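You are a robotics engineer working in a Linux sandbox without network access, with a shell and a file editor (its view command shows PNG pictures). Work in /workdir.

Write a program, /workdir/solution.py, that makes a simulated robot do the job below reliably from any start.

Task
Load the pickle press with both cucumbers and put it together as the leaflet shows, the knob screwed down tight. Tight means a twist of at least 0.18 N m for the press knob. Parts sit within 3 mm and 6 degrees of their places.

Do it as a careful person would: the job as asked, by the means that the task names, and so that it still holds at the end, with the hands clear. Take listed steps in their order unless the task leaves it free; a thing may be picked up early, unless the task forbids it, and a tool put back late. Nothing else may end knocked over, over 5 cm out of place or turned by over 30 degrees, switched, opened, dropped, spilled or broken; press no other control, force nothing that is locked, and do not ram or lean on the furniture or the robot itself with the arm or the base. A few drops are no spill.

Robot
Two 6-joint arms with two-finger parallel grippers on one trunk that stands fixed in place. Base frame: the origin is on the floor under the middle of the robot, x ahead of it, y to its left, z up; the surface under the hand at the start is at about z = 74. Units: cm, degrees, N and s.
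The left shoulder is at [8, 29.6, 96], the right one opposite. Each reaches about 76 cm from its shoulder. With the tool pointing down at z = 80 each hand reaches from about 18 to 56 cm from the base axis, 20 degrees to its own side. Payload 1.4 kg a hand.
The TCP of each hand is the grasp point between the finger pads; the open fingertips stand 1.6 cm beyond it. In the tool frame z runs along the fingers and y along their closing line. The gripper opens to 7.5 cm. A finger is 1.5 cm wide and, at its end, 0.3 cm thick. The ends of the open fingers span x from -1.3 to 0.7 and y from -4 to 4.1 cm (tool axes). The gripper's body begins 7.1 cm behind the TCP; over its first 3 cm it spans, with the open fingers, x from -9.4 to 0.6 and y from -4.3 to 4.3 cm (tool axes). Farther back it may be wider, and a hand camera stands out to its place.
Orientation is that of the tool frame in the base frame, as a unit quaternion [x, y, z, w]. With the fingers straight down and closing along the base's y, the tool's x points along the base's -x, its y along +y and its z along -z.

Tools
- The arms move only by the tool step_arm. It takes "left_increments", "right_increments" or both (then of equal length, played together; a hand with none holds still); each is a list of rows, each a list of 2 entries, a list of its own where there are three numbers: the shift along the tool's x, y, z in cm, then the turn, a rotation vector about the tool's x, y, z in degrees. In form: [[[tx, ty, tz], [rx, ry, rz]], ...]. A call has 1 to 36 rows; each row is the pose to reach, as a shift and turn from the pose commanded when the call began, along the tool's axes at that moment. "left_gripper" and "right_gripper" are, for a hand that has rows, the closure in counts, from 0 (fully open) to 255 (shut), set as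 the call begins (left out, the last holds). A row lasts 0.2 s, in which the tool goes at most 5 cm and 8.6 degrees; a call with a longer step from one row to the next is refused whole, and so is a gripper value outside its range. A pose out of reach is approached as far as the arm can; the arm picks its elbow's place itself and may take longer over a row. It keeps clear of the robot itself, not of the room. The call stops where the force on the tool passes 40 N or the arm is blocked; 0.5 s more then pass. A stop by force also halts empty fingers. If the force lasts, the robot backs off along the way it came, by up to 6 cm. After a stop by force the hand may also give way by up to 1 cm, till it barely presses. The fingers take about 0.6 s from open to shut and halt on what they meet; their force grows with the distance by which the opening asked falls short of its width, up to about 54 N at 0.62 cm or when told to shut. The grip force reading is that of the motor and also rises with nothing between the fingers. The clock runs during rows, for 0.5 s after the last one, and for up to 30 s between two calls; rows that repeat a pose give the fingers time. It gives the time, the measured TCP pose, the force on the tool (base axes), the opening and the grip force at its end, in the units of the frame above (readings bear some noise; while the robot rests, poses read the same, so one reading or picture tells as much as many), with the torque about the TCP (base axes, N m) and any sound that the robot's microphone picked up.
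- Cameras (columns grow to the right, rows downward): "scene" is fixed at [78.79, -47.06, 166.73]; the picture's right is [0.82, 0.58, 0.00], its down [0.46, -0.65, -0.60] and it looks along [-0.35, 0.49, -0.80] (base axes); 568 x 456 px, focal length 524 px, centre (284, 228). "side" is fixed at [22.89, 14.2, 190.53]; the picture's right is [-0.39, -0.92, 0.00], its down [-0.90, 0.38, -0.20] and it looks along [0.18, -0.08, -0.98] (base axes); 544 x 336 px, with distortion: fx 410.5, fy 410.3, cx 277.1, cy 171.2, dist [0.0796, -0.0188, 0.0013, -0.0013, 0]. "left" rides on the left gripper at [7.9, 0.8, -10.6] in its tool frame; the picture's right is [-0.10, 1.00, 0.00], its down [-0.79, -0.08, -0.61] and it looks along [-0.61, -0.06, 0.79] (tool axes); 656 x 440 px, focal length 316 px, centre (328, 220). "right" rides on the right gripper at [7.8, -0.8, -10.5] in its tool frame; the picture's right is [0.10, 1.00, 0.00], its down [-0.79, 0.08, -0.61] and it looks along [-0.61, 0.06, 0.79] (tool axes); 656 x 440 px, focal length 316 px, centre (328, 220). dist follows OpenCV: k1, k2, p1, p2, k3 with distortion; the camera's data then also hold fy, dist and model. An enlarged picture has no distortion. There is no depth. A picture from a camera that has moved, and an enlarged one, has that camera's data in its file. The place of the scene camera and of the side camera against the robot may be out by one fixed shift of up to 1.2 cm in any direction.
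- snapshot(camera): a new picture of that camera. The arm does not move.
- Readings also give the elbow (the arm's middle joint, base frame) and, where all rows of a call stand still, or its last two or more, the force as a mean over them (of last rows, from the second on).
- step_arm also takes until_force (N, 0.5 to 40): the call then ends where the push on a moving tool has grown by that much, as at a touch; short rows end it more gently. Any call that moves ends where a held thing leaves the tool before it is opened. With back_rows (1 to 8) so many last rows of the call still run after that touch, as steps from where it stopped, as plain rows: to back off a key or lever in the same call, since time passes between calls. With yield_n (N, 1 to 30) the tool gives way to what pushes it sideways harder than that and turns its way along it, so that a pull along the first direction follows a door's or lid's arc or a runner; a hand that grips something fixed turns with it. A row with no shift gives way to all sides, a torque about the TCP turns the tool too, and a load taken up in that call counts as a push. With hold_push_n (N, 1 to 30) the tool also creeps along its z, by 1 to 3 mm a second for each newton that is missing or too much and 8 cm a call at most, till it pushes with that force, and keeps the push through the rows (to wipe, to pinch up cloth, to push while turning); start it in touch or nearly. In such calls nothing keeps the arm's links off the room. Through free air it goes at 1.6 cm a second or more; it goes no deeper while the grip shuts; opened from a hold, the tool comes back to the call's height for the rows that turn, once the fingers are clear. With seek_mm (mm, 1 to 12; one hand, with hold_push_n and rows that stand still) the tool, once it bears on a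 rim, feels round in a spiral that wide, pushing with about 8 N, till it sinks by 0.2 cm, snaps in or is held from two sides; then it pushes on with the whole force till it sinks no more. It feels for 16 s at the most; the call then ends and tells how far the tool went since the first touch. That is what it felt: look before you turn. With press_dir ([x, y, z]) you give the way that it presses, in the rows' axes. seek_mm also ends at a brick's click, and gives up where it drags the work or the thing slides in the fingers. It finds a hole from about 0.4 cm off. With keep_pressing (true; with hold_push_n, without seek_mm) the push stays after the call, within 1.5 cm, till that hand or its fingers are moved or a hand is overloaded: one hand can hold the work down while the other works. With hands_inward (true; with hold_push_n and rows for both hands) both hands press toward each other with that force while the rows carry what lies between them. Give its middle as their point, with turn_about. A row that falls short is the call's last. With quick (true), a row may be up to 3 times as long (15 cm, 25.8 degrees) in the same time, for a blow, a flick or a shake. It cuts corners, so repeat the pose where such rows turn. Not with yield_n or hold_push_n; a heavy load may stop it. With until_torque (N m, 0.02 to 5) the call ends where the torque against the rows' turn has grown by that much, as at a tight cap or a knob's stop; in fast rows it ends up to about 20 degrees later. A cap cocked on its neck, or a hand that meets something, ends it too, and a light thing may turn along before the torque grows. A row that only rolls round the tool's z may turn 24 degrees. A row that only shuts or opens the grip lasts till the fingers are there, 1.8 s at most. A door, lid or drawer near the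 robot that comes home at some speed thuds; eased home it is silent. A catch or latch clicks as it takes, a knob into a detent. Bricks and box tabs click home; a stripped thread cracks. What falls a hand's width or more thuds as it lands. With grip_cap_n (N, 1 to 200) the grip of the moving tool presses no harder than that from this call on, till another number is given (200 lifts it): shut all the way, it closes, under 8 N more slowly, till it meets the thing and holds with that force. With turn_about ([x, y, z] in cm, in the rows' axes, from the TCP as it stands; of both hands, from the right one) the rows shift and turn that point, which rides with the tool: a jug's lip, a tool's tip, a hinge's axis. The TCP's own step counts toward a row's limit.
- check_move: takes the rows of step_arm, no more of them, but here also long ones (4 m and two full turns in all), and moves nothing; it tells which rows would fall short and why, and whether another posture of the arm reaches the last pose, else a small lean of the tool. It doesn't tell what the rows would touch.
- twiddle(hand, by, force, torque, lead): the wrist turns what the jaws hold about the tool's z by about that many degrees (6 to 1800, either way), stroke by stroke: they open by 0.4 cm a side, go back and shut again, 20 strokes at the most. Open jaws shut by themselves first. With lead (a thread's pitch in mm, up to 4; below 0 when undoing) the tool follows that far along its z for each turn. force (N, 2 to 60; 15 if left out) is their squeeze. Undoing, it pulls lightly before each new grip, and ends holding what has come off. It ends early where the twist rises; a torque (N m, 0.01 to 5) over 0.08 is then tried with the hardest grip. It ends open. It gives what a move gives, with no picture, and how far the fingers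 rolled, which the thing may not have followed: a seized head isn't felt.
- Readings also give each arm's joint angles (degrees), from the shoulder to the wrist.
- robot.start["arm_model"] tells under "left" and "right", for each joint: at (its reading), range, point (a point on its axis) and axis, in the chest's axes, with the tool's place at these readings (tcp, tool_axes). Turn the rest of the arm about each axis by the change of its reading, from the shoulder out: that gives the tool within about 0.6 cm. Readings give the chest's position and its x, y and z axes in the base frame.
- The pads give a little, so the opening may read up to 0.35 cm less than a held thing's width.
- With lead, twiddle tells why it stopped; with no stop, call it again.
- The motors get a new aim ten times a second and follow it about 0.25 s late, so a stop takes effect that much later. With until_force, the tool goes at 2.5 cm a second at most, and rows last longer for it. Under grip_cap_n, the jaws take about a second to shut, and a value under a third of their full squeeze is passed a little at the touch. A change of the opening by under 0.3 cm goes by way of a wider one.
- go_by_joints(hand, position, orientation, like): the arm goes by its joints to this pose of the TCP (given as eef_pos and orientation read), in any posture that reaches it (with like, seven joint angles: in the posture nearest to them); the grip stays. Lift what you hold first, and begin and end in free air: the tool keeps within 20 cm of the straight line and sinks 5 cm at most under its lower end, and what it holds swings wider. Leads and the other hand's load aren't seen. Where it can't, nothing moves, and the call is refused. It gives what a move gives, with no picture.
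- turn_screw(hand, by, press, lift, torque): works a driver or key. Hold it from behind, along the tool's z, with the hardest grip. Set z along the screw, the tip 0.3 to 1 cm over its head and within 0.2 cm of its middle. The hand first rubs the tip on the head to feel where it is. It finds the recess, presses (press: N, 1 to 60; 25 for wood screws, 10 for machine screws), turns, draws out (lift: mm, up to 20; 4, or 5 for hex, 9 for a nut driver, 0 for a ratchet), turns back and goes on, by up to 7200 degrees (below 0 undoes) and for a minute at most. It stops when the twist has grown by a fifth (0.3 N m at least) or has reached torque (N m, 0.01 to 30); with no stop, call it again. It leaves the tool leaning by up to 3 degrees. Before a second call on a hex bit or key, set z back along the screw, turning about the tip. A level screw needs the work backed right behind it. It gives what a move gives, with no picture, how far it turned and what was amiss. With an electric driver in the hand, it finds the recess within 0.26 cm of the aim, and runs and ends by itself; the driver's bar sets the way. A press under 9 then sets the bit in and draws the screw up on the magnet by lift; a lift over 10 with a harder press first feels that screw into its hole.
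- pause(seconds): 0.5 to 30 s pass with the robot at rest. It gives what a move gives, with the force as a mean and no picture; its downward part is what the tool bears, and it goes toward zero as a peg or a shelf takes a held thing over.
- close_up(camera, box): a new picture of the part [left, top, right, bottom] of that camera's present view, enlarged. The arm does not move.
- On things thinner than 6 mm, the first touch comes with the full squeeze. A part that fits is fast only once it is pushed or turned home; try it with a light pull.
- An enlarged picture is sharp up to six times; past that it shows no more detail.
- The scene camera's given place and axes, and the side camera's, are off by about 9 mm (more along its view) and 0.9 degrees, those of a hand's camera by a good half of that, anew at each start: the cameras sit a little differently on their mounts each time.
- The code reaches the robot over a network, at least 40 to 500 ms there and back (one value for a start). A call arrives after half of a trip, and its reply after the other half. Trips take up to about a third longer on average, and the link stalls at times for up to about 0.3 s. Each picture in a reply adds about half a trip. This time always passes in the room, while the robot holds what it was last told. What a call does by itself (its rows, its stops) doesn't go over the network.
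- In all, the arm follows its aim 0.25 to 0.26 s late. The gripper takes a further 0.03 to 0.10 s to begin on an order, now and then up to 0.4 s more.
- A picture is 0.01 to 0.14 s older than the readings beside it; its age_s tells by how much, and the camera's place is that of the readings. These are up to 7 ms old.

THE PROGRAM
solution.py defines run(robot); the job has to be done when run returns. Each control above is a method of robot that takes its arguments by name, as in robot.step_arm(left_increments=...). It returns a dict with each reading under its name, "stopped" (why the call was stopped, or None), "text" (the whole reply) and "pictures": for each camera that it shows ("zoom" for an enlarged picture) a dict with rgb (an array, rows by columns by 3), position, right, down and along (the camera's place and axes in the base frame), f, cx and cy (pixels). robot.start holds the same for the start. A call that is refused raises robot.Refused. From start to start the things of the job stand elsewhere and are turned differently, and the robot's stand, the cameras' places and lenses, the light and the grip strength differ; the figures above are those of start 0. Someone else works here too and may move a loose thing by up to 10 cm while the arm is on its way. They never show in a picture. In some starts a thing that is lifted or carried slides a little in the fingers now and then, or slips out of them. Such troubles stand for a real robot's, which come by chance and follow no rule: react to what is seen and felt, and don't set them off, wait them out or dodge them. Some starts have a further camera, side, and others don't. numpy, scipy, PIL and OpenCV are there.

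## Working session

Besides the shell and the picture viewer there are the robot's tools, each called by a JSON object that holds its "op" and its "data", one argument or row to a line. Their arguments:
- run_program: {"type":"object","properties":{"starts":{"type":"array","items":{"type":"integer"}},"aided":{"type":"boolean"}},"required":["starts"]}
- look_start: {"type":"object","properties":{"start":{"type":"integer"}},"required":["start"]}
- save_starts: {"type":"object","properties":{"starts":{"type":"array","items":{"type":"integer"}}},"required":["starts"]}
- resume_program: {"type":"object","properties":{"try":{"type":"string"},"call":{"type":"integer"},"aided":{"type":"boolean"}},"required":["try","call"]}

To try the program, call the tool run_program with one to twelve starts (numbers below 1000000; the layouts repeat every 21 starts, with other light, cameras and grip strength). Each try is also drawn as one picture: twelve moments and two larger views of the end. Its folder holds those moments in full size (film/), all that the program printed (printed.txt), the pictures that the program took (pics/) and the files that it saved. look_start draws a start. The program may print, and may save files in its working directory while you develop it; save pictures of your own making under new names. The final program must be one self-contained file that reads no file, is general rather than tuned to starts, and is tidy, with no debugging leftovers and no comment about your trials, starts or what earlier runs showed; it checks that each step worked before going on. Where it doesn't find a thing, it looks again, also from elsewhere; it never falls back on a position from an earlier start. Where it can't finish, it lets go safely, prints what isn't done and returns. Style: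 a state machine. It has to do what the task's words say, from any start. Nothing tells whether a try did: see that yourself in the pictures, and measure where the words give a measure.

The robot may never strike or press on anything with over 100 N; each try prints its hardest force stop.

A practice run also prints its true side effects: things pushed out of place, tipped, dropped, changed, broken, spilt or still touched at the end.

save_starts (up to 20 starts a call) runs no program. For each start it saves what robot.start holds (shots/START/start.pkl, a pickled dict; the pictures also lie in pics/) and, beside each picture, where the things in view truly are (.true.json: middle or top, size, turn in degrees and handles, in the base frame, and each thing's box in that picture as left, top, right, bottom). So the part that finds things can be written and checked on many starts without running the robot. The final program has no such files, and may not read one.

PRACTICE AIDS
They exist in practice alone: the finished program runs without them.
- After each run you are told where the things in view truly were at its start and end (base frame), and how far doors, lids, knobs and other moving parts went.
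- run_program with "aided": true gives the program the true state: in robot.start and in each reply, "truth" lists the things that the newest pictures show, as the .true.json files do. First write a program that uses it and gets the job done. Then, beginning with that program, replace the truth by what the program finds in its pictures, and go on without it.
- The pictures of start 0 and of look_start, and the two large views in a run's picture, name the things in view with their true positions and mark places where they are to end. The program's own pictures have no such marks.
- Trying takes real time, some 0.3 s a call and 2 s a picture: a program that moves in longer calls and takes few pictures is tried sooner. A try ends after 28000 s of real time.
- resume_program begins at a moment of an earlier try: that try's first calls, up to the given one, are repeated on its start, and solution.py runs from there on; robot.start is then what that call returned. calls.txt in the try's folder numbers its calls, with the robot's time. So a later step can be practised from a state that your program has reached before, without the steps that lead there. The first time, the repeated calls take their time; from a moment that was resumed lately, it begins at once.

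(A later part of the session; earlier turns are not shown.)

```bash
cd /workdir && cat src/a_base.py src/b_view.py src/d_fit.py src/g_parts.py
```

```text
"""Load a pickle press with two cucumbers and assemble it: plate, sleeve, lid, knob.

Lengths are in cm, angles in degrees, forces in N.  Poses are 4x4 matrices; a part's own
frame has its origin at the middle of its foot, with z up (a cucumber's lies at its middle).
"""
from contextlib import suppress
from functools import lru_cache
from itertools import islice, product
from operator import itemgetter

import cv2
import numpy as np
from scipy.spatial import ConvexHull
from scipy.spatial.transform import Rotation

TABLE_Z = 74.0
TRAY_FLOOR = 0.4
TOPPLED = 35.0    # the lean beyond which a part no longer comes to stand
UP = np.array([0.0, 0.0, 1.0])
FIRST = itemgetter(0)


# ---------------------------------------------------------------- geometry

def rot(vector):
    """Rotation matrix of a rotation vector in degrees."""
    return cv2.Rodrigues(np.radians(np.asarray(vector, float)))[0]


def rotvec(matrix):
    return np.degrees(Rotation.from_matrix(matrix).as_rotvec())


def rot_z(angle):
    return rot([0, 0, angle])


def pose(position=(0, 0, 0), rotation=None):
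    result = np.eye(4)
    result[:3, 3] = position
    if rotation is not None:
        result[:3, :3] = rotation
    return result


def inv(frame):
    return pose(-frame[:3, :3].T @ frame[:3, 3], frame[:3, :3].T)


def apply(frame, points):
    return np.asarray(points, float) @ frame[:3, :3].T + frame[:3, 3]


def nudged(frame, step):
    """The frame shifted by step[:3] and turned about its origin by step[3:], in base axes."""
    return pose(frame[:3, 3] + step[:3], rot(step[3:]) @ frame[:3, :3])


def shifted(frame, shift):
    return pose(frame[:3, 3] + shift, frame[:3, :3])


def difference(frame, origin):
    """The step that nudges origin onto frame."""
    return np.r_[frame[:3, 3] - origin[:3, 3], rotvec(frame[:3, :3] @ origin[:3, :3].T)]


def norm(vector):
    return float(np.linalg.norm(vector))


def unit(vectors):
    vectors = np.asarray(vectors, float)
    return vectors / (np.linalg.norm(vectors, axis=-1, keepdims=True) + 1e-9)


def wrap(angle, period=360.0):
    return (angle + period / 2) % period - period / 2


def bearing(vector):
    return float(np.degrees(np.arctan2(vector[1], vector[0])))


def yaw_of(frame):
    return bearing(frame[:3, 0])


def lean_of(frame):
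    """Angle between the frame's z and the vertical."""
    return float(np.degrees(np.arccos(np.clip(frame[2, 2], -1, 1))))


def levelled(frame):
    """The frame set exactly upright, unless it has toppled."""
    return frame if lean_of(frame) > TOPPLED else pose(frame[:3, 3], rot_z(yaw_of(frame)))


# ---------------------------------------------------------------- pictures

LIGHT, DARK, GREY, RED, YELLOW, GREEN, PALE, RIDGE, EITHER = range(9)
WOOD = np.array([1.0, 0.75, 0.5], np.float32)


class View:
    """A picture with its camera's pose, split into one channel for each kind of surface."""

    def __init__(self, picture, frame, gain=None):
        self.frame = frame
        self.f = picture["f"]
        self.centre = np.array([picture["cx"], picture["cy"]]) - 0.5
        self.rgb = np.ascontiguousarray(picture["rgb"])
        if picture.get("dist") is not None:
            matrix = np.array([[self.f, 0, self.centre[0]], [0, self.f, self.centre[1]], [0, 0, 1]])
            self.rgb = cv2.undistort(self.rgb, matrix, np.array(picture["dist"], float))
        self.size = np.array(self.rgb.shape[1::-1])
        self.hidden = np.zeros(self.rgb.shape[:2], np.uint8)
        self.gain = self.balance_on_table() if gain is None else gain
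        r, g, b = self.planes = cv2.split(cv2.GaussianBlur(self.rgb * self.gain, (0, 0), 0.8))
        light = 0.2 * r + 0.4 * g + 0.6 * b
        grey = 3.0 * np.clip((g - r) / (r + 0.1), -0.45, 0.1)
        self.channels = [light, -light, grey, 0.8 * (r - 1.5 * g), 0.9 * g + 0.1 * r - 1.5 * b,
                         2.0 * (g - 0.55 * r - 0.6 * b), 1.5 * b - 0.5 * r, light, light]

    def balance_on_table(self):
        """Colour gains that bring the table top to a fixed shade."""
        x, y = np.meshgrid(np.arange(24, 66, 0.7), np.arange(-45, 65, 0.7))
        pixels = self.project(np.c_[x.ravel(), y.ravel(), np.full(x.size, TABLE_Z)])
        u, v = pixels[self.shows(pixels)].astype(int).T
        colours = self.rgb[v, u].astype(np.float32) + 1
        r, g, b = colours.T
        wood = colours[(r > 70) & (g > 0.58 * r) & (g < 0.9 * r) & (b > 0.4 * g) & (b < 0.8 * g)]
        return WOOD / np.median(wood, axis=0) if len(wood) > 50 else np.full(3, 1 / 150, np.float32)

    @property
    def eye(self):
        return self.frame[:3, 3]

    def project(self, points):
        local = (np.asarray(points, float) - self.eye) @ self.frame[:3, :3]
        return local[..., :2] / np.maximum(local[..., 2:], 0.05) * self.f + self.centre

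    def scale(self, point):
        """Pixels to the cm at this point."""
        return self.f / max((point - self.eye) @ self.frame[:3, 2], 1.0)

    def shows(self, pixels, margin=2):
        inside = np.all((pixels >= margin) & (pixels <= self.size - 1 - margin), axis=-1)
        at = np.clip(pixels, 0, self.size - 1).astype(int)
        return inside & (self.hidden[at[..., 1], at[..., 0]] == 0)

    def hide(self, corners, margin=0.0):
        """Mark the part of the picture that a convex body covers."""
        corners = corners[(corners - self.eye) @ self.frame[:3, 2] > 1.0]
        if len(corners) >= 3:
            hull = cv2.convexHull(self.project(corners).round().astype(np.int32))
            width = int(np.clip(2 * margin * self.scale(corners.mean(axis=0)), 1, 200))
            cv2.fillConvexPoly(self.hidden, hull, 1)
            cv2.polylines(self.hidden, [hull], True, 1, width)


def sample(image, pixels):
    """Interpolated values of an image at an array of pixels of any shape."""
    flat = pixels.reshape(len(pixels), -1, 2).astype(np.float32)
    values = cv2.remap(image, flat, None, cv2.INTER_LINEAR, borderMode=cv2.BORDER_REPLICATE)
    return values.reshape(pixels.shape[:-1])


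# ---------------------------------------------------------------- fitting outlines to pictures

# How well a pose is known beforehand: the spread of its three shifts and three turns.
ON_TABLE = np.array([1.0, 1.0, 0.1, 0.3, 0.3, 5.0])
RESTING = np.array([1.0, 1.0, 0.25, 0.5, 0.5, 5.0])
IN_HAND = np.array([0.3, 0.3, 0.3, 1.5, 1.5, 3.0])
ANYHOW = np.array([2.0, 2.0, 2.0, 4.0, 4.0, 6.0])
ASKEW = np.array([2.0, 2.0, 2.0, 10.0, 10.0, 10.0])


class Fit:
    """A pose found in pictures, with the share of the outline in view and the share of that which matched."""

    def __init__(self, frame, match=0.0, in_view=0.0, spread=None):
        self.frame, self.match, self.in_view = frame, match, in_view
        self.spread = np.full(6, np.inf) if spread is None else spread

    def merit(self):
        return self.match * np.sqrt(self.in_view)

    def good(self, match=0.6, in_view=0.45):
        return self.match >= match and self.in_view >= in_view


def projected_outline(view, outline, frame):
    """Points, channels, pixels and outward pixel normals of the samples that face the camera."""
    rows = outline(apply(inv(frame), view.eye))
    rows = rows[rows[:, 10] > 0]
    pixels = view.project(apply(frame, rows[:, :3]))
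    along = unit(view.project(apply(frame, rows[:, :3] + 0.02 * rows[:, 3:6])) - pixels)
    outward = view.project(apply(frame, rows[:, :3] + 0.02 * rows[:, 6:9])) - pixels
    normals = np.c_[-along[:, 1], along[:, 0]]
    normals *= np.where(np.sum(normals * outward, axis=1) < 0, -1, 1)[:, None]
    return rows[:, :3], rows[:, 9].astype(int), pixels, normals


def find_edges(view, outline, frame, reach):
    """Search across the outline, up to reach pixels each way, for the edge that each sample stands for."""
    points, channels, pixels, normals = projected_outline(view, outline, frame)
    offsets = np.arange(-np.ceil(reach) - 1, np.ceil(reach) + 2)
    along = np.c_[-normals[:, 1], normals[:, 0]]
    grid = (pixels[:, None, None] + offsets[None, :, None, None] * normals[:, None, None]
            + np.array([-2.0, 0, 2.0])[None, None, :, None] * along[:, None, None])
    response = np.zeros((len(points), len(offsets)))
    for channel in np.unique(channels):
        pick = channels == channel
        image, at, across = view.channels[channel], grid[pick], normals[pick, None, None]
        if channel == RIDGE:
            width = max(2.0, 0.25 * view.scale(frame[:3, 3]))
            sides = [sample(image, at + sign * width * across).mean(axis=2) for sign in (-1, 1)]
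            response[pick] = sample(image, at).mean(axis=2) - 0.5 * (np.maximum(*sides) + np.mean(sides, axis=0))
        else:
            response[pick] = (sample(image, at - 1.2 * across) - sample(image, at + 1.2 * across)).mean(axis=2)
    response[channels == EITHER] = np.abs(response[channels == EITHER])
    middle = response[:, 1:-1]
    peaks = (middle >= response[:, :-2]) & (middle > response[:, 2:])
    best = np.argmax(middle * peaks * np.exp(-0.7 * (offsets[1:-1] / reach) ** 2), axis=1)
    index = np.arange(len(points))
    before, peak, after = (response[index, best + k] for k in range(3))
    shift = offsets[best + 1] + np.clip(0.5 * (after - before) / np.maximum(2 * peak - before - after, 1e-6), -1, 1)
    targets = pixels + shift[:, None] * normals
    in_view = view.shows(pixels)
    found = in_view & view.shows(targets) & peaks[index, best] & (peak > 0.025)
    return points[found], targets[found], normals[found], np.minimum(peak[found] / 0.08, 1.0), in_view


def slack_of(outline):
    """How far (cm) the edges may seem off: a cucumber's glossy rim mirrors what is behind it."""
    return 0.08 if outline(np.ones(3))[0, 9] == GREEN else 0.005


def solve_pose(matches, frame, prior, sigma, slack):
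    """Robust least squares on matches (view, points, pixels, normals, weights, tolerance in pixels).

    All edges of a view may lie too far in or out together, by about slack cm.
    """
    stiffness = np.diag(1 / np.asarray(sigma, float) ** 2)
    for _ in range(4):
        hessian, gradient = stiffness.copy(), stiffness @ difference(prior, frame)
        for view, points, targets, normals, weights, tolerance in matches:
            world = apply(frame, points)
            local = (world - view.eye) @ view.frame[:3, :3]
            depth = np.maximum(local[:, 2:], 0.5)
            slope = np.c_[normals, -np.sum(normals * local[:, :2] / depth, axis=1)] * view.f / depth
            slope = slope @ view.frame[:3, :3].T
            jacobian = np.c_[slope, np.radians(np.cross(world - frame[:3, 3], slope))]
            residual = np.sum((targets - view.project(world)) * normals, axis=1)
            bias = 0.0
            for _ in range(2):
                weight = weights / tolerance ** 2 / (1 + ((residual - bias) / tolerance) ** 2) ** 2
                total = weight.sum() + 1 / (slack * view.scale(frame[:3, 3])) ** 2
                bias = weight @ residual / total
            common = weight @ jacobian
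            hessian += jacobian.T @ (jacobian * weight[:, None]) - np.outer(common, common) / total
            gradient += jacobian.T @ ((residual - bias) * weight)
        frame = nudged(frame, np.linalg.solve(hessian, gradient))
    return frame, np.sqrt(np.diag(np.linalg.inv(hessian)))


def refine(views, outline, guess, sigma, reach=0.6):
    """Pull the outline onto the edges within reach (cm) of it; sigma is how well the guess is known."""
    frame, spread = guess, None
    for share in (1.0, 0.8, 0.55, 0.35, 0.2, 0.1, 0.0):
        matches = []
        for view in views:
            scale = view.scale(frame[:3, 3])
            pixels = float(np.clip(max(share * reach, 0.055 + slack_of(outline)) * scale, 2.5, 60))
            matches.append((view, *find_edges(view, outline, frame, pixels)[:4], 0.5 * pixels))
        frame, spread = solve_pose(matches, frame, guess, np.asarray(sigma) * (1 + 2 * share), slack_of(outline))
    return judged(views, outline, frame, spread)


def judged(views, outline, frame, spread=None):
    """How well the outline at this pose lies on edges."""
    matched = seen = total = 0
    for view in views:
        tolerance = max(1.2, (0.045 + slack_of(outline)) * view.scale(frame[:3, 3]))
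        points, targets, _, weights, in_view = find_edges(view, outline, frame, 3 * tolerance)
        close = np.linalg.norm(targets - view.project(apply(frame, points)), axis=1) < tolerance
        matched, seen, total = matched + np.sqrt(weights[close]).sum(), seen + in_view.sum(), total + len(in_view)
    return Fit(frame, matched / max(seen, 1), seen / max(total, 1), spread)


def sweep(view, outline, guess, span, step, turns=(0,)):
    """Try the outline on a level grid round the guess and at each turn; gives the best score and pose."""
    gap = max(1.5, 0.8 * step * view.scale(guess[:3, 3]))
    ticks = np.arange(-np.ceil(span / step), np.ceil(span / step) + 1) * step
    shifts = np.array([[x, y, 0] for x in ticks for y in ticks])
    soft, best = {}, (-np.inf, guess)
    for turn in turns:
        frame = nudged(guess, np.array([0, 0, 0, 0, 0, turn]))
        points, channels, _, normals = (part[::2] for part in projected_outline(view, outline, frame))
        pixels = view.project(apply(frame, points)[:, None] + shifts[None])
        gain = np.zeros(pixels.shape[:2])
        for channel in np.unique(channels):
            if channel not in soft:
                soft[channel] = cv2.GaussianBlur(view.channels[channel], (0, 0), 0.3 * gap)
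            pick = channels == channel
            inner, outer = (sample(soft[channel], pixels[pick] + sign * gap * normals[pick, None]) for sign in (-1, 1))
            gain[pick] = 2 * sample(soft[channel], pixels[pick]) - inner - outer if channel == RIDGE else inner - outer
        gain[channels == EITHER] = np.abs(gain[channels == EITHER])
        shown = view.shows(pixels)
        scores = np.sum(np.tanh(gain / 0.2) * shown, axis=0) / (0.6 * shown.sum(axis=0) + 0.4 * len(points))
        if scores.max() > best[0]:
            best = (float(scores.max()), shifted(frame, shifts[scores.argmax()]))
    return best



# ---------------------------------------------------------------- the parts, and searching for them

# A colour is the mean and the spread of the logarithms of green over red, blue over green, and brightness.
TUB_COLOUR = (-0.15, -0.19, -0.1), (0.06, 0.07, 0.2)
CUCUMBER_COLOUR = (0.2, -0.66, -0.73), (0.15, 0.3, 0.4)
WHITE_COLOUR = (-0.1, -0.09, 0.2), (0.06, 0.07, 0.25)
SLEEVE_COLOUR = (-0.27, -0.95, -0.05), (0.12, 0.22, 0.4)
LID_COLOUR = (-1.2, -0.32, 0.05), (0.25, 0.2, 0.4)
TABLE_COLOUR = (-0.27, -0.38, -0.15), (0.075, 0.11, 0.45)


class Part:
    """A thing of the job: what it looks like, how it is gripped, and where it was last seen."""

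    def __init__(self, name, outline, colour, *, half_size, faces, period, least_score, width, grip_height, force,
                 seat=(0, 0, 0), entry=POST_TOP, most_tilt=40, foot=0.0, middle=0.0, rests=()):
        self.name, self.own_outline, self.colour = name, outline, colour
        self.half_size = np.array(half_size, float)
        self.wide = self.half_size[1] > 5
        self.faces = faces                  # heights at which all of its footprint shows its colour
        self.period = period                # the turn after which it looks the same; 0 if round
        self.least_score = least_score      # what a find must score to count
        self.width, self.grip_height, self.force = width, grip_height, force
        self.seat = pose(seat)              # its place in the tub's frame
        self.entry = entry                  # the height at which it meets what it goes onto
        self.most_tilt = most_tilt          # how far the fingers may slant when they put it in
        self.foot = foot                    # height of its origin over what it rests on; only cucumbers have one
        self.middle = middle * UP           # where it is gripped when it has toppled
        self.rests = rests                  # the leans at which it may come to rest, if it can topple
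        self.frame = None
        self.mark = None                    # its number in the calibration, as long as it has not moved
        self.fallen = False                 # whether it may lie any way up
        self.askew = False                  # whether it is propped up on something
        self.handled = self.fitted = False
        self.in_tub = self.on_post = self.at_seat = False
        self.refuted = []                   # places where it was looked for in vain
        self.mishaps = self.misfits = self.staged = 0

    @property
    def toppled(self):
        return bool(self.rests) and lean_of(self.frame) > TOPPLED

    def outline(self, eye):
        return self.own_outline(eye)

    def points(self, frame=None):
        return apply(self.frame if frame is None else frame, self.outline(np.array([20.0, 15.0, 30.0]))[:, :3])

    def laid(self, place, axes):
        """The pose with these axes in which the part stands on a place, with its middle over it."""
        frame = pose(rotation=axes) @ pose(-self.middle)
        return shifted(frame, place - self.points(frame)[:, 2].min() * UP)

    def turned_like(self, frame, other):
        """Of the poses in which the part looks as in this one, the nearest to the other."""
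        turn = yaw_of(other) - yaw_of(frame)
        return frame @ pose(rotation=rot_z(turn - wrap(turn, self.period) if self.period else turn))

    def turns(self, step, span=180.0):
        """Turns about the vertical that are worth telling apart, the smallest first."""
        turns = np.arange(-90, 90, step)
        return sorted((t for t in turns if abs(t) <= span and -self.period / 2 <= t < self.period / 2), key=abs) or [0]

    def attitudes(self):
        """The axes with which it may lie after a fall: for each lean a list of turns."""
        if not self.rests:
            leans = [(0, 0), (0, -22), (0, 22)] + [(roll, 0) for roll in (-42, -22, 22, 42) if self.wide]
            return [[rot_z(turn) @ rot([*lean, 0]) for turn in self.turns(12)] for lean in leans]
        turns = range(0, 360 if self.period else 180, 20)
        return [[rot_z(turn) @ rot([lean, 0, 0]) @ rot_z(spin) for turn in (turns if lean % 180 else [0])]
                for lean, spin in product(self.rests, self.turns(30))]


class Tub(Part):
    """The tub, together with all that has been put into it."""

    def __init__(self):
        super().__init__("tub", tub_outline, TUB_COLOUR, half_size=TUB_HALF_SIZE, faces=[0.3, 5.7], period=180,
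                         least_score=0.08, width=1.2, grip_height=7.6, force=40)
        self.contents = {}

    def rim(self):
        corner = circle(1.1, 24)[0]
        sides = [rectangle(*TUB_HALF_SIZE - inset, 1.0)[0] for inset in (0, TUB_WALL)]
        corners = corner + np.sign(corner) * [*TUB_HALF_SIZE - 1.3, 0]
        return apply(self.frame, np.vstack([corners] + sides) + TUB_HEIGHT * UP)

    def post(self):
        return apply(self.frame, np.vstack([circle(POST_RADIUS, 10)[0] + z * UP for z in (7, 8, 9, POST_TOP)]))

    def top(self):
        grid = np.array([(x, y, TUB_HEIGHT) for x in np.linspace(-8.5, 8.5, 13) for y in np.linspace(-5.7, 5.7, 9)])
        return apply(self.frame, grid + UP)

    def hides(self, part, eye):
        """The share of a part outside it that the tub keeps from the eye."""
        inward = inv(self.frame)
        return covered(apply(inward, part.points()), apply(inward, eye), TUB_HEIGHT, self.half_size).mean()

    def outline(self, eye):
        inside = self.contents

        def of(name, beyond):
            seat = inside[name].seat
            rows = inside[name].outline(apply(inv(seat), eye))
            rows[:, :9] = (rows[:, :9].reshape(-1, 3) @ seat[:3, :3].T).reshape(-1, 9)
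            rows[:, :3] += seat[:3, 3]
            return rows[np.linalg.norm(rows[:, :2], axis=1) > beyond]

        if "knob" in inside:
            return of("lid", 3.0)
        if "lid" in inside:
            return np.vstack([of("lid", 3.0), post_outline(eye, 8.8, PALE)])
        if "sleeve" in inside:
            return np.vstack([wall_outline(eye), of("sleeve", 1.0)])
        if "plate" in inside:
            return np.vstack([wall_outline(eye), post_outline(eye, 6.0)])
        return np.vstack([wall_outline(eye), post_outline(eye, 4.0)]) if inside else self.own_outline(eye)


def make_parts():
    """The tub, and what goes into it in the leaflet's order."""
    cucumbers = [Part(name, cucumber_outline, CUCUMBER_COLOUR, half_size=(7.8, 1.3), faces=[0.3], period=180,
                      least_score=0.15, width=2.6, grip_height=0.35, force=22, seat=(0, y, 1.7), foot=1.3)
                 for name, y in (("first cucumber", 3.2), ("second cucumber", -3.2))]
    return [Tub(), *cucumbers,
            Part("plate", plate_outline, WHITE_COLOUR, half_size=PLATE_HALF_SIZE, faces=[0.4], period=180,
                 least_score=0.28, width=2.6, grip_height=1.9, force=40, seat=(0, 0, 2.93)),
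            Part("sleeve", sleeve_outline, SLEEVE_COLOUR, half_size=(1.2, 1.2), faces=[1.6], period=0,
                 least_score=0.08, width=2.4, grip_height=2.0, force=30, seat=(0, 0, 5.73), most_tilt=30,
                 middle=1.4, rests=(0, 90)),
            Part("lid", lid_outline, LID_COLOUR, half_size=LID_HALF_SIZE, faces=[0.8], period=180,
                 least_score=0.2, width=4.0, grip_height=1.95, force=45, seat=(0, 0, 5.35), entry=7.95),
            Part("knob", knob_outline, WHITE_COLOUR, half_size=(2.3, 2.3), faces=[3.0], period=60,
                 least_score=0.42, width=5.0, grip_height=2.3, force=40, seat=(0, 0, 8.53), most_tilt=0,
                 middle=2.45, rests=(0, 55, 90, 180))]


MAP_STEP = 0.4
MAP_CELLS = np.stack(np.meshgrid(np.arange(14, 82, MAP_STEP), np.arange(-62, 74, MAP_STEP), indexing="ij"), axis=-1)


def likeness(view, z, colour):
    """A map of the table, as seen at the height z: how like the colour each cell is, and which cells show."""
    pixels = view.project(np.dstack([MAP_CELLS, np.full(MAP_CELLS.shape[:2], z)]))
    shown = view.shows(pixels)
    r, g, b = (np.log(sample(plane, pixels) + 0.03) for plane in view.planes)
    distance = (np.dstack([g - r, b - g, np.maximum(r, g)]) - colour[0]) / colour[1]
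    return (np.exp(-0.5 * np.sum(distance ** 2, axis=2)) * shown).astype(np.float32), shown


def colour_spots(view, part, count=5):
    """Patches of the part's colour, size and shape in the picture, as (how clear, pose)."""
    z = TABLE_Z + 0.2 + part.foot
    alike, shown = np.min([likeness(view, z + face, part.colour) for face in part.faces], axis=0)
    extent = np.ceil((norm(part.half_size) + 3) / MAP_STEP)
    offsets = np.moveaxis(np.mgrid[-extent:extent + 1, -extent:extent + 1], 0, -1) * MAP_STEP
    turns = part.turns(10) if part.period == 180 else [0]
    responses = []
    for turn in turns:
        beyond = np.max(np.abs(offsets @ rot_z(turn)[:2, :2]) - part.half_size, axis=2)
        inner, outer = beyond < 0, (beyond > 0.8) & (beyond < 2.2)
        responses.append(cv2.filter2D(alike, -1, inner / inner.sum() - outer / outer.sum())
                         / (0.4 + 0.6 * cv2.filter2D(shown, -1, inner / inner.sum())))
    response, best_turn = np.max(responses, axis=0), np.argmax(responses, axis=0)
    spots = []
    while len(spots) < count and response.max() > 0.15:
        cell = np.unravel_index(response.argmax(), response.shape)
        spot = pose([*MAP_CELLS[cell], z], rot_z(turns[best_turn[cell]]))
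        spots.append((response[cell], spot))
        local = (MAP_CELLS - MAP_CELLS[cell]) @ spot[:2, :2]
        response[np.all(np.abs(local) < part.half_size + 1.0, axis=2)] = 0
    return spots


def fit_near(view, part, guess, sigma, span=1.2, turn=6.0):
    """Fit a part that lies within about span cm and turn degrees of the guess."""
    if part.fallen:
        return fit_fallen(view, part, guess)
    turns = part.turns(10) if part.period < 180 else part.turns(3, turn)
    _, frame = sweep(view, part.outline, guess, span, max(0.2, span / 6), turns)
    frame = refine([view], part.outline, frame, sigma, 0.4 + 0.6 * sigma[2]).frame
    frame = nudged(guess, difference(frame, guess) * [1, 1, sigma[2] > 0.2, 0, 0, 1]) if sigma[2] < 0.5 else frame
    fits = [refine([view], part.outline, start, sigma, 0.3 + 0.2 * sigma[2]) for start in (frame, guess)]
    return fits[0] if fits[0].merit() > 1.05 * fits[1].merit() else fits[1]


def fit_fallen(view, part, guess):
    """Fit a part that lies any way up on the table, near the guess."""
    place, fits = np.r_[apply(guess, part.middle)[:2], TABLE_Z + TRAY_FLOOR / 2], []
    for turns in part.attitudes():
        _, start = max((sweep(view, part.outline, part.laid(place, axes), 2.4, 0.3) for axes in turns), key=FIRST)
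        fit = refine([view], part.outline, start, [1, 1, 0.2, 4, 4, 10], 0.5)
        afloat = abs(part.points(fit.frame)[:, 2].min() - place[2])
        fits.append((fit.merit() - 0.25 * max(afloat - 0.5, 0), fit))
    return max(fits, key=FIRST)[1]


def fits_about(views, part, place):
    """Fits of a part that may lie at any height and lean round a place; two views fix its height."""
    span, fits = 4 + part.half_size[0] / 2, []
    for view, shift in product(views, product((-span, span), (-span, span), (3.0, 7.5))):
        starts = [max((sweep(view, part.outline, pose(place + shift, axes) @ pose(-part.middle), span, span / 10)
                       for axes in turns), key=FIRST) for turns in part.attitudes()]
        for _, start in sorted(starts, key=FIRST)[-3:]:
            fit = refine([view], part.outline, start, ASKEW, span / 8)
            if fit.good(0.4):
                fits.append(refine(views, part.outline, fit.frame, ASKEW, span / 8))
    return fits


def search(view, part, sigma):
    """Fits of the part anywhere on the table, as (score, fit)."""
    found = []
    for clearness, spot in colour_spots(view, part):
        fit = fit_near(view, part, spot, sigma, 2.4 if part.period == 180 else 1.2, 12.0)
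        contrast, _ = sweep(view, part.outline, fit.frame, 0, 0.25)
        if fit.good():
            found.append((clearness * contrast * fit.match * fit.in_view, fit))
    return sorted(found, key=FIRST, reverse=True)
```

```bash
cd /workdir && cat src/h_eyes.py src/i_plan.py src/j_moves.py
```

```text
# ---------------------------------------------------------------- looking

class Eyes:
    """Takes pictures, finds the parts in them, and lets each sighting better the arms' calibration."""

    def __init__(self, link):
        self.link, self.arms = link, link.arms
        self.calibration = Calibration(self.arms.values())
        self.gains, self.shifts = {}, {}

    def view_of(self, camera, picture, gain=None):
        own = self.arms.get(camera)
        frame = shifted(camera_frame(picture), self.shifts.get(camera, 0))
        if own:
            own.take_joints(own.chain.inverse(frame @ inv(own.given_mount)))
            frame = own.frame @ own.mount
        view = View(picture, frame, gain)
        view.camera, view.posture = camera, own and (own.joints, own.play)
        self.gains[camera] = view.gain
        for arm in self.arms.values():
            for body in arm.bodies()[:5 if arm is own else None]:
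                view.hide(body, 0.08 if arm is own else 0.3)
        view.hide(rectangle(*BEAM_HALF_SIZE)[0] + BEAM_TOP)
        note_view(view)
        return view

    def refresh(self, view):
        """Bring a hand camera's view up to the newest calibration."""
        if view.posture:
            arm = self.arms[view.camera]
            view.frame = arm.model(*view.posture) @ arm.mount

    def align(self, view, parts):
        """Shift a fixed camera's view so that it agrees with the hand cameras about the wide parts."""
        shifts = []
        for part in parts:
            found = search(view, part, 1.6 * RESTING) if part.mark is not None else []
            if found and found[0][0] > part.least_score:
                shifts.append((self.calibration.marks[part.mark][1] - found[0][1].frame)[:3, 3])
        shifts = [shift for shift in shifts if norm(shift) < 10]
        if shifts:
            self.shifts[view.camera] = self.shifts.get(view.camera, 0) + np.median(shifts, axis=0)
            view.frame = shifted(view.frame, np.median(shifts, axis=0))

    def snapshot(self, camera):
        return self.view_of(camera, self.link.call("snapshot", camera=camera)["pictures"][camera])

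    def close_up(self, arm, points, margin):
        """An enlarged picture from the arm's camera of these points and margin cm around them."""
        lens = self.link.start["pictures"][arm.side]
        size = np.array(lens["rgb"].shape[1::-1])
        local = apply(inv(arm.frame @ arm.mount), points)
        depth = np.maximum(local[:, 2:], 2.0)
        pixels = local[:, :2] / depth * lens["f"] + [lens["cx"], lens["cy"]]
        pad = margin * lens["f"] / depth
        low, high = np.clip((pixels - pad).min(axis=0), 0, size), np.clip((pixels + pad).max(axis=0), 0, size)
        half = size * max(np.max((high - low) / size), 0.22) / 2
        middle = np.clip((low + high) / 2, half, size - half)
        box = np.r_[middle - half, middle + half].round().astype(int).tolist()
        picture = self.link.call("close_up", camera=arm.side, box=box)["pictures"]["zoom"]
        return self.view_of(arm.side, picture, self.gains[arm.side])

    def find_mount(self, arm):
        """Find how the camera sits on the hand from where it sees the fingers."""
        picture = self.link.call("snapshot", camera=arm.side)["pictures"][arm.side]
        gain = self.view_of(arm.side, picture).gain
        views = [View(shot, arm.given_mount, gain) for shot in (picture, self.link.start["pictures"][arm.side])]
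        rows = finger_outline(arm.opening)
        _, guess = max((sweep(views[0], lambda eye: rows, pose(z * UP), 1.2, 0.15) for z in (-0.8, 0, 0.8)), key=FIRST)
        fit = refine(views, lambda eye: rows, guess, [0.6, 0.6, 0.6, 0.4, 0.4, 0.4], 0.4)
        note_fit("fingers", views[0], lambda eye: rows, fit)
        if fit.good(0.4):
            arm.mount = inv(fit.frame) @ arm.given_mount

    def survey(self, arm, parts):
        """A picture of the table from the arm's camera; the wide parts in it calibrate the arm.

        As long as nothing is known of the arm, its wrist may be pitched by several degrees either way.
        """
        if arm.mount is arm.given_mount:
            self.find_mount(arm)
        view = self.snapshot(arm.side)
        parts = [part for part in parts[::-1] if part.wide]

        def spot(part, pitch):
            arm.errors[3] = pitch
            self.refresh(view)
            return next(iter(search(view, part, ANYHOW)), (0, None))

        if not self.calibration.count(arm):
            scores = {pitch: sum(spot(part, pitch)[0] for part in parts) for pitch in (0, -4, 4)}
            arm.errors[3] = max(scores, key=scores.get)
        for part in parts:
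            score, fit = spot(part, arm.errors[3])
            if score > part.least_score:
                close = self.close_up(arm, part.points(fit.frame), 1.5)
                fit = refine([close], part.outline, fit.frame, ANYHOW, 0.3)
                note_fit(part.name, close, part.outline, fit)
                self.learn(close, part, fit.frame)
        return view

    def learn(self, view, part, frame):
        """Enter a hand camera's sighting of a wide, resting part into the calibration."""
        arm = self.arms[view.camera]
        fit = refine([view], part.outline, frame, ANYHOW / 2, 0.15)
        if not fit.good(0.65, 0.6):
            return
        if part.mark is None:
            on_tray = part.name != "tub" and not part.handled
            part.mark = self.calibration.new_mark(fit.frame, TABLE_Z + TRAY_FLOOR * on_tray)
        frame = part.turned_like(fit.frame, self.calibration.marks[part.mark][1])
        note("   learn", view.camera, part.name, difference(frame, self.calibration.marks[part.mark][1]).round(2), fit.spread.round(2))
        self.calibration.add(part.mark, arm, view.posture, arm.mount @ inv(view.frame) @ frame, fit.spread)
        self.refresh(view)

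    def sight(self, arm, part, cover=None, others=(), study=False):
        """Find a resting part from where the arm stands, also if it has been shifted; tells whether it was found.

        cover gives the points of a held thing that is in the way, others the places of look-alikes.
        """
        sigma = ON_TABLE if part.name == "tub" or part.foot else RESTING
        guess = part.frame
        for again in (False, True):
            view = self.close_up(arm, part.points(guess), 3.5 if part.fallen else 1.8)
            if cover is not None:
                view.hide(cover, 0.15)
            fit = fit_near(view, part, guess, sigma)
            if fit.match < 0.75 and not part.fallen:
                fit = max(fit, fit_near(view, part, guess, 2 * RESTING, 3.0, 12.0), key=Fit.merit)
            note_fit(part.name, view, part.outline, fit)
            step = difference(fit.frame, part.frame)
            if fit.good(0.6, 0.35) or (norm(step[:2]) < 0.6 and fit.match > 0.6 and fit.merit() > 0.27):
                if max(norm(step[:2]) / 0.6, abs(step[5]) / 1.5) > (3 if study else 1):
                    part.mark, part.handled = None, True
                in_camera = inv(view.frame) @ fit.frame
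                if study or part.mark is not None:
                    self.learn(view, part, fit.frame)
                part.frame = view.frame @ in_camera if part.askew else levelled(view.frame @ in_camera)
                part.fallen = False
                note("  sight", part.name, fs(part.frame), "truth", tr(part.name.split()[-1]))
                return True
            if again:
                break
            view = self.snapshot(arm.side)
            if cover is not None:
                view.hide(cover, 0.15)
            guess = find_shifted(view, part, sigma, others)
            if guess is None:
                break
        return False

    def in_hand(self, arm, part, held):
        """The held part's pose in the tool frame, as its hand's camera shows it; None if it doesn't."""
        guess = arm.frame @ held
        view = self.close_up(arm, part.points(guess), 1.0)
        rough = refine([view], part.outline, guess, IN_HAND, 0.5)
        if rough.match < 0.75:
            slides = [arm.frame @ pose(PAD + out * UP, rot([0, pitch, 0])) @ pose(-PAD) @ held @ pose(rotation=rot_z(turn))
                      for out, pitch, turn in product((0, 0.7), (0, -8, 8, -18, 18), part.turns(10, 10))]
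            fits = [refine([view], part.outline, start, 2 * IN_HAND, 0.6) for start in slides]
            rough = max([rough] + [fit for fit in fits if fit.good(rough.match + 0.15, 0.15)], key=lambda fit: fit.match)
        along = unit(rough.frame[:3, 3] - view.eye)
        starts = [guess] + [shifted(rough.frame, depth * along) for depth in (0, -0.3, 0.3)]
        fit = max((refine([view], part.outline, start, IN_HAND, 0.15) for start in starts), key=lambda fit: fit.match)
        note_fit("held " + part.name, view, part.outline, fit)
        note("  in hand", difference(fit.frame, guess).round(2), "truth", tr(part.name.split()[-1]))
        if fit.good(0.6, 0.15):
            return arm.mount @ inv(view.frame) @ fit.frame
        return held if refine([view], colourless(part.outline), guess, IN_HAND, 0.3).good(0.65, 0.15) else None


def find_shifted(view, part, sigma, others=()):
    """Where a part has got to within a hand's width of its last place; None if the view doesn't show it."""
    fits = [fit for score, fit in search(view, part, sigma) if score > part.least_score]
    if part.name == "tub":
        _, guess = sweep(view, part.outline, part.frame, 11, 0.5, part.turns(5, 30))
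        fits.append(fit_near(view, part, guess, sigma))
    fits = [fit for fit in fits if fit.good(0.6, 0.35) and norm((fit.frame - part.frame)[:2, 3]) < 16
            and all(norm((fit.frame - other)[:2, 3]) > 2 for other in others)]
    if not fits:
        return None
    frame = max(fits, key=Fit.merit).frame
    return frame if part.fallen else part.turned_like(levelled(frame), part.frame)


def likely_places(views, part):
    """Places at which the views show the part, the best attested first."""
    groups = []
    for view in sorted(views, key=lambda view: not view.posture):
        for score, fit in search(view, part, RESTING * (1 if view.posture else 1.6)):
            if score > part.least_score:
                reach = 2.0 if view.posture else 2.6
                group = next((g for g in groups if norm((g[1] - fit.frame)[:2, 3]) < reach), None)
                if group is None:
                    groups.append([score, levelled(fit.frame)])
                else:
                    group[0] += score
    note("  places", part.name, [(round(g[0], 2), fs(g[1])) for g in sorted(groups, key=lambda g: -g[0])], tr(part.name.split()[-1]))
    return [frame for _, frame in sorted(groups, key=FIRST, reverse=True)]


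def bare_table(views):
    """A map of the cells that most of the views show as bare table."""
    votes, count = 0, 0
    for view in views:
        alike, shown = likeness(view, TABLE_Z, TABLE_COLOUR)
        weight = shown * (1.0 if view.posture else 0.4)
        votes, count = votes + weight * (alike > 0.3), count + weight
    return cv2.medianBlur((votes > 0.45 * count).astype(np.uint8), 5) > 0


# ---------------------------------------------------------------- planning

PAD = np.array([0.0, 0.0, 0.75])
TRAVEL_Z = TABLE_Z + 17.0
LOOK_BACK = 10.0
SIGHT_ANGLE = 18.0
SWING_TILTS = (-33, -25, 0, 20, 40, 50)
CHOCK_PLACE = 3.9    # how far from a cucumber's middle the tray's chocks stand beside it
HAND_CORNERS = np.vstack(hand_pieces(FULL_OPENING))


@lru_cache(maxsize=None)
def hand_faces(opening):
    pieces = hand_pieces(opening)
    return [ConvexHull(piece).equations for piece in [np.vstack(pieces[:2]), np.vstack(pieces[2:4])] + pieces[4:]]


def clearance(frame, opening, points):
    """The least gap between the hand at this pose and any of the points."""
    local = apply(inv(frame), points)
    return min(np.max(local @ faces[:, :3].T + faces[:, 3], axis=1).min() for faces in hand_faces(round(opening, 1)))


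def backed(frame, distance):
    return frame @ pose([0, 0, -distance])


def raised(frame, z=TRAVEL_Z):
    return shifted(frame, UP * max(z - frame[2, 3], 0.0))


def beam_gap(frame):
    """How far the hand stays in front of or above the beam that carries the arms."""
    return np.max((apply(frame, HAND_CORNERS) - BEAM_TOP)[:, ::2] - [BEAM_HALF_SIZE[0], 0], axis=1).min()


def strain(arm, *frames):
    """How awkward the worst of these poses is for the arm; infinite if one is out of reach."""
    worst = 0.0
    for frame in frames:
        joints = arm.joints_for(frame, rounds=1)
        room = arm.chain.room(joints)
        if room < 2.0:
            return np.inf
        near_beam = crowding(beam_gap(arm.chain.forward(joints)) - 0.6, 2.0) if frame[0, 3] < 40 else 0.0
        twisted = ((joints[4] - 90) / 45) ** 2 + (joints[5] / 110) ** 2
        worst = max(worst, (max(12 - room, 0) / 7) ** 2 + twisted + near_beam)
    return worst


def crowding(gap, wanted):
    return 5 * max(1 - gap / wanted, 0) ** 2 if gap > -0.1 else np.inf


def wide_opening(part):
    return min(part.width + (2.4 if not part.foot else 1.0 if part.in_tub else 1.8), FULL_OPENING)


def holds(arm, part):
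    """Ways to hold the part, as (cost, pose of the part in the tool frame)."""
    outward = bearing(part.frame[:3, 3] - arm.chain.base) - yaw_of(part.frame)
    if part.foot:
        headings, offsets = (0, 180), (-5.2, -4.5, 1.9, 2.6, 3.1, 3.9, 4.7, 5.4)
    else:
        headings, offsets = range(0, 360, 60) if part.name == "knob" else outward + np.arange(-80, 81, 20), (0,)
    leans = (0, -7, 7, -10, 10) if part.foot else (0,)
    for heading, offset, tilt, lean in product(headings, offsets, range(0, 56, 5), leans):
        on_chock = part.foot and not part.handled and abs(abs(offset - 0.55 + tilt / 70) - CHOCK_PLACE) < 1.1
        if abs(wrap(heading - outward)) < 105 and not on_chock:
            grip = pose(offset * rot_z(heading)[:, 0] + part.grip_height * UP, tool_axes(heading, tilt))
            yield (tilt / 30) ** 2 + (offset / 6) ** 2, pose(PAD) @ inv(pose(rotation=rot([lean, 0, 0])) @ grip)


def toppled_holds(arm, part):
    """Ways to hold a toppled part across its axis, so that a swing of the fingers tips it up.

    A sleeve that lies in the tub may also be taken out by its ends.
    """
    axis, outward = part.frame[:3, 2], bearing(part.frame[:3, 3] - arm.chain.base)
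    turns = np.arange(0, 360, 90 if part.in_tub and not part.period else 180)
    headings = outward + np.array([0, -45, 45]) if axis[2] < -0.9 else bearing(axis) + turns
    for heading, tilt in product(headings, SWING_TILTS):
        grip = pose(apply(part.frame, part.middle), tool_axes(heading, tilt))
        yield 0.0, pose(PAD) @ inv(raised(grip, part.points()[:, 2].min() + 1.5)) @ part.frame


def tilt_of(held):
    """Angle between the fingers and the upright axis of the part they hold."""
    return 180 - lean_of(held)


def pick_options(arms, part, obstacles, tub):
    """Workable ways to pick the part up, as (cost, arm, pose of the part in the tool frame), the best first.

    After a mishap with the part, chance has a say, so that the next try differs from the last.
    """
    options, chance = [], np.random.default_rng(part.mishaps)
    for arm in arms:
        reach = arm.reach_to(part.frame[:3, 3])
        for cost, held in (toppled_holds if part.toppled else holds)(arm, part) if reach < 76 else ():
            tool = part.frame @ inv(held)
            cost += (reach / 55) ** 4
            cost += strain(arm, tool, raised(tool, TRAVEL_Z - 3), backed(tool, LOOK_BACK), backed(tool, 5))
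            if cost < np.inf and apply(tool, HAND_CORNERS)[:, 2].min() > TABLE_Z - 0.5:
                gap = min(clearance(backed(tool, back), wide_opening(part), obstacles) for back in (0, 3, 6, LOOK_BACK))
                cost += crowding(gap, 0.6 if part.in_tub else 1.2) + chance.uniform(0, min(part.mishaps, 2))
                if part is not tub and not part.in_tub:
                    cost += 4 * tub.hides(part, apply(backed(tool, 3), arm.mount[:3, 3]))
                options.append((cost, arm, held))
    return sorted((option for option in options if option[0] < np.inf), key=FIRST)


def placements(arm, part, held, target):
    """Poses of the held part that amount to the target, as (cost, pose)."""
    if part.period == 180:
        return [((roll / 5) ** 2, target @ pose([0, -part.foot * np.radians(roll), 0], rot([roll, 0, 0]) @ rot_z(turn)))
                for turn, roll in product((0, 180), (0, -3, 3, -7, 7) if part.foot else (0,))]
    on_post = part.name == "knob" and target[2, 3] > TABLE_Z + 5
    outward = bearing(target[:3, 3] - arm.chain.base) + 90 - bearing((target @ inv(held))[:3, 1])
    return [(0.0, target @ pose(rotation=rot_z(outward + turn))) for turn in ((90,) if on_post else (0, -35, 35))]


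def toppled_placements(arm, part, held, target):
    """Poses in which to let go of a part that was picked up toppled; the more upright it will end, the cheaper.

    One that stays toppled is best left crosswise to the arm, where the wrist can swing both ways.
    """
    for turn, tilt in product((0, -40, 40, -70, 70), SWING_TILTS):
        axes = tool_axes(bearing(target[:3, 3] - arm.chain.base) + turn, tilt) @ held[:3, :3]
        frame = part.laid(target[:3, 3], axes)
        lean = lean_of(frame) if part.period else abs(wrap(lean_of(frame), 180))
        rest = min(part.rests, key=lambda rest: abs(rest - lean))
        if abs(rest - lean) < 22:
            yield ((rest - lean) / 10) ** 2 + (12 + rest / 6 - abs(turn) / 20 if rest else 0), frame


def best_placement(arm, part, held, target, obstacles):
    """The easiest way to put the held part at the target, as (cost, pose relative to the target)."""
    best = (np.inf, None)
    for cost, frame in (toppled_placements if part.toppled else placements)(arm, part, held, target):
        tool = frame @ inv(held)
        cost += strain(arm, tool, raised(tool, TRAVEL_Z - 2))
        if cost < best[0]:
            cost += crowding(clearance(tool, part.width + 0.7, obstacles), 0.65)
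            best = min(best, (cost, inv(target) @ frame), key=FIRST)
    return best


def plan_carry(options, part, target, obstacles):
    """The pick option that best suits a target, as (cost, arm, pose in the tool frame); the cost may be infinite."""
    best = (np.inf, None, None)
    for cost, arm, held in options:
        if cost < best[0]:
            cost += best_placement(arm, part, held, target, obstacles)[0]
            best = min(best, (cost, arm, held), key=FIRST)
    return best


def looking_pose(arm, point, distance, heading, tilt, aside):
    """A tool pose from which the camera sees the point, that far off and aside, clear of the fingers."""
    sight = rot([0, -SIGHT_ANGLE, 0]) @ rot([aside, 0, 0]) @ [0, 0, distance]
    return pose(point, tool_axes(heading, tilt)) @ pose(-arm.mount[:3, 3] - sight)


def looks(arm, point, distance, swing, tilt, covers):
    """Reachable poses from which the point shows past the level covers, those nearest to the wish first."""
    outward, options = bearing(point - arm.chain.base), []
    scene = point + np.vstack([circle(radius, 12)[0] for radius in (1, 8)])
    asides = (0, -28, 28) if covers else (0,)
    covers = [(pose(BEAM_TOP), BEAM_HALF_SIZE), *covers]
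    for more, turn, lean, aside in product((0, 6, 12, 20, 30), range(-60, 61, 20), range(0, 51, 10), asides):
        frame = looking_pose(arm, point, distance + more, outward + swing + turn, lean, aside)
        if frame[2, 3] > TRAVEL_Z - 1:
            eye = apply(frame, arm.mount[:3, 3])
            hidden = np.any([covered(apply(inv(cover), scene), apply(inv(cover), eye), 0, half_size)
                             for cover, half_size in covers], axis=0).mean()
            cost = 8 * hidden + more / 8 + (turn / 50) ** 2 + ((lean - tilt) / 15) ** 2 + abs(aside) / 50
            options.append((cost + strain(arm, frame), frame))
    return [frame for cost, frame in sorted(options, key=FIRST) if cost < np.inf]


def footprint(part, frame, margin=0.0):
    """The cells of the table's map that a part covers."""
    local = (MAP_CELLS - frame[:2, 3]) @ rot_z(yaw_of(frame))[:2, :2]
    return np.all(np.abs(local) < part.half_size + margin, axis=2)


def free_spots(free, parts, part, turn=0.0):
    """A map of the gap, in cm, that the part would have round it at each cell of the table."""
    for other in parts:
        if other is not part and not other.fitted:
            free = free & ~footprint(other, other.frame, 1.5 if other.period < 180 or other.name == "tub" else 0.0)
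    gaps = cv2.distanceTransform(np.pad(free, 1).astype(np.uint8), cv2.DIST_L2, 5)[1:-1, 1:-1] * MAP_STEP
    middle = pose([*MAP_CELLS[32, 32], 0], rot_z(yaw_of(part.frame) + turn))
    return cv2.erode(gaps, footprint(part, middle)[:65, :65].astype(np.uint8), borderValue=0)


# ---------------------------------------------------------------- moving about

def way(arm, start, goal, speed):
    """Rows along a line, or by the joints where the line would lead out of reach."""
    try:
        return arm.line_path(start, goal, speed)
    except Trouble:
        return arm.swing_path(arm.joints_for(start), arm.joints_for(goal))


def route(arm, goal):
    """The rows to a pose: straight if it is close by, else up, across and down."""
    start = arm.frame
    step = difference(goal, start)
    if norm(step[:2]) < 3.0 and norm(step[3:]) < 12.0:
        return way(arm, start, goal, 8.0)
    up, over = (highest(arm, end) for end in (start, goal))
    path = way(arm, start, up, 9.0) if up[2, 3] > start[2, 3] + 0.5 else []
    path += arm.swing_path(path[-1] if path else arm.joints, arm.joints_for(over))
    if over[2, 3] > goal[2, 3] + 0.05:
        path += way(arm, over, goal, 7.0)
    return path


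def travel(arm, goal):
    arm.follow(route(arm, goal))


def look_at(arm, point, distance, swing=0.0, tilt=0.0, avoid=None, covers=()):
    """Bring the arm's camera to see the point, keeping well away from the points in avoid; tells whether it can."""
    frames = (frame for frame in looks(arm, point, distance, swing, tilt, covers)
              if avoid is None or clearance(frame, FULL_OPENING, avoid) > 8)
    for frame in islice(frames, 20):
        path = route(arm, frame)
        clear = avoid is None or all(clearance(arm.chain.forward(joints), FULL_OPENING, avoid) > 6 for joints in path)
        if clear and arm.can_follow(path):
            arm.follow(path)
            return True
    return False


def highest(arm, frame):
    """The pose at travelling height over this one; at the end of the arm's reach it is drawn in a little."""
    inward = unit((arm.chain.base - frame[:3, 3]) * [1, 1, 0])
    for draw in range(0, 9):
        above = nudged(raised(frame), np.r_[0.5 * draw * inward, 1.5 * draw * np.cross(UP, inward)])
        if arm.chain.room(arm.joints_for(above)) > 0.5:
            return above if frame[2, 3] < TRAVEL_Z else frame
    return arm.poised(frame, max(TRAVEL_Z - frame[2, 3], 0))


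def rise(arm):
    """Draw the fingers up along what lies between them, then go on to travelling height."""
    start = arm.frame
    if start[2, 3] < TRAVEL_Z - 3.0:
        clear = shifted(start, 3.0 * (UP - start[2, 1] * start[:3, 1]))
        if arm.chain.room(arm.joints_for(clear)) < -1:
            clear = arm.poised(start, 3.0)
        arm.follow(way(arm, start, clear, 3.0), free=False)
        arm.follow(way(arm, clear, highest(arm, clear), 8.0))


def own_side(arm, position, heading, tilt):
    """A pose given for the left arm, mirrored for the right one."""
    return pose(np.array(position) * [1, arm.sign, 1], tool_axes(arm.sign * heading, tilt))


def park(arm):
    goal = own_side(arm, (26, 42, 98), 30, 3)
    if norm(difference(goal, arm.frame)[:3]) > 3:
        travel(arm, goal)
```

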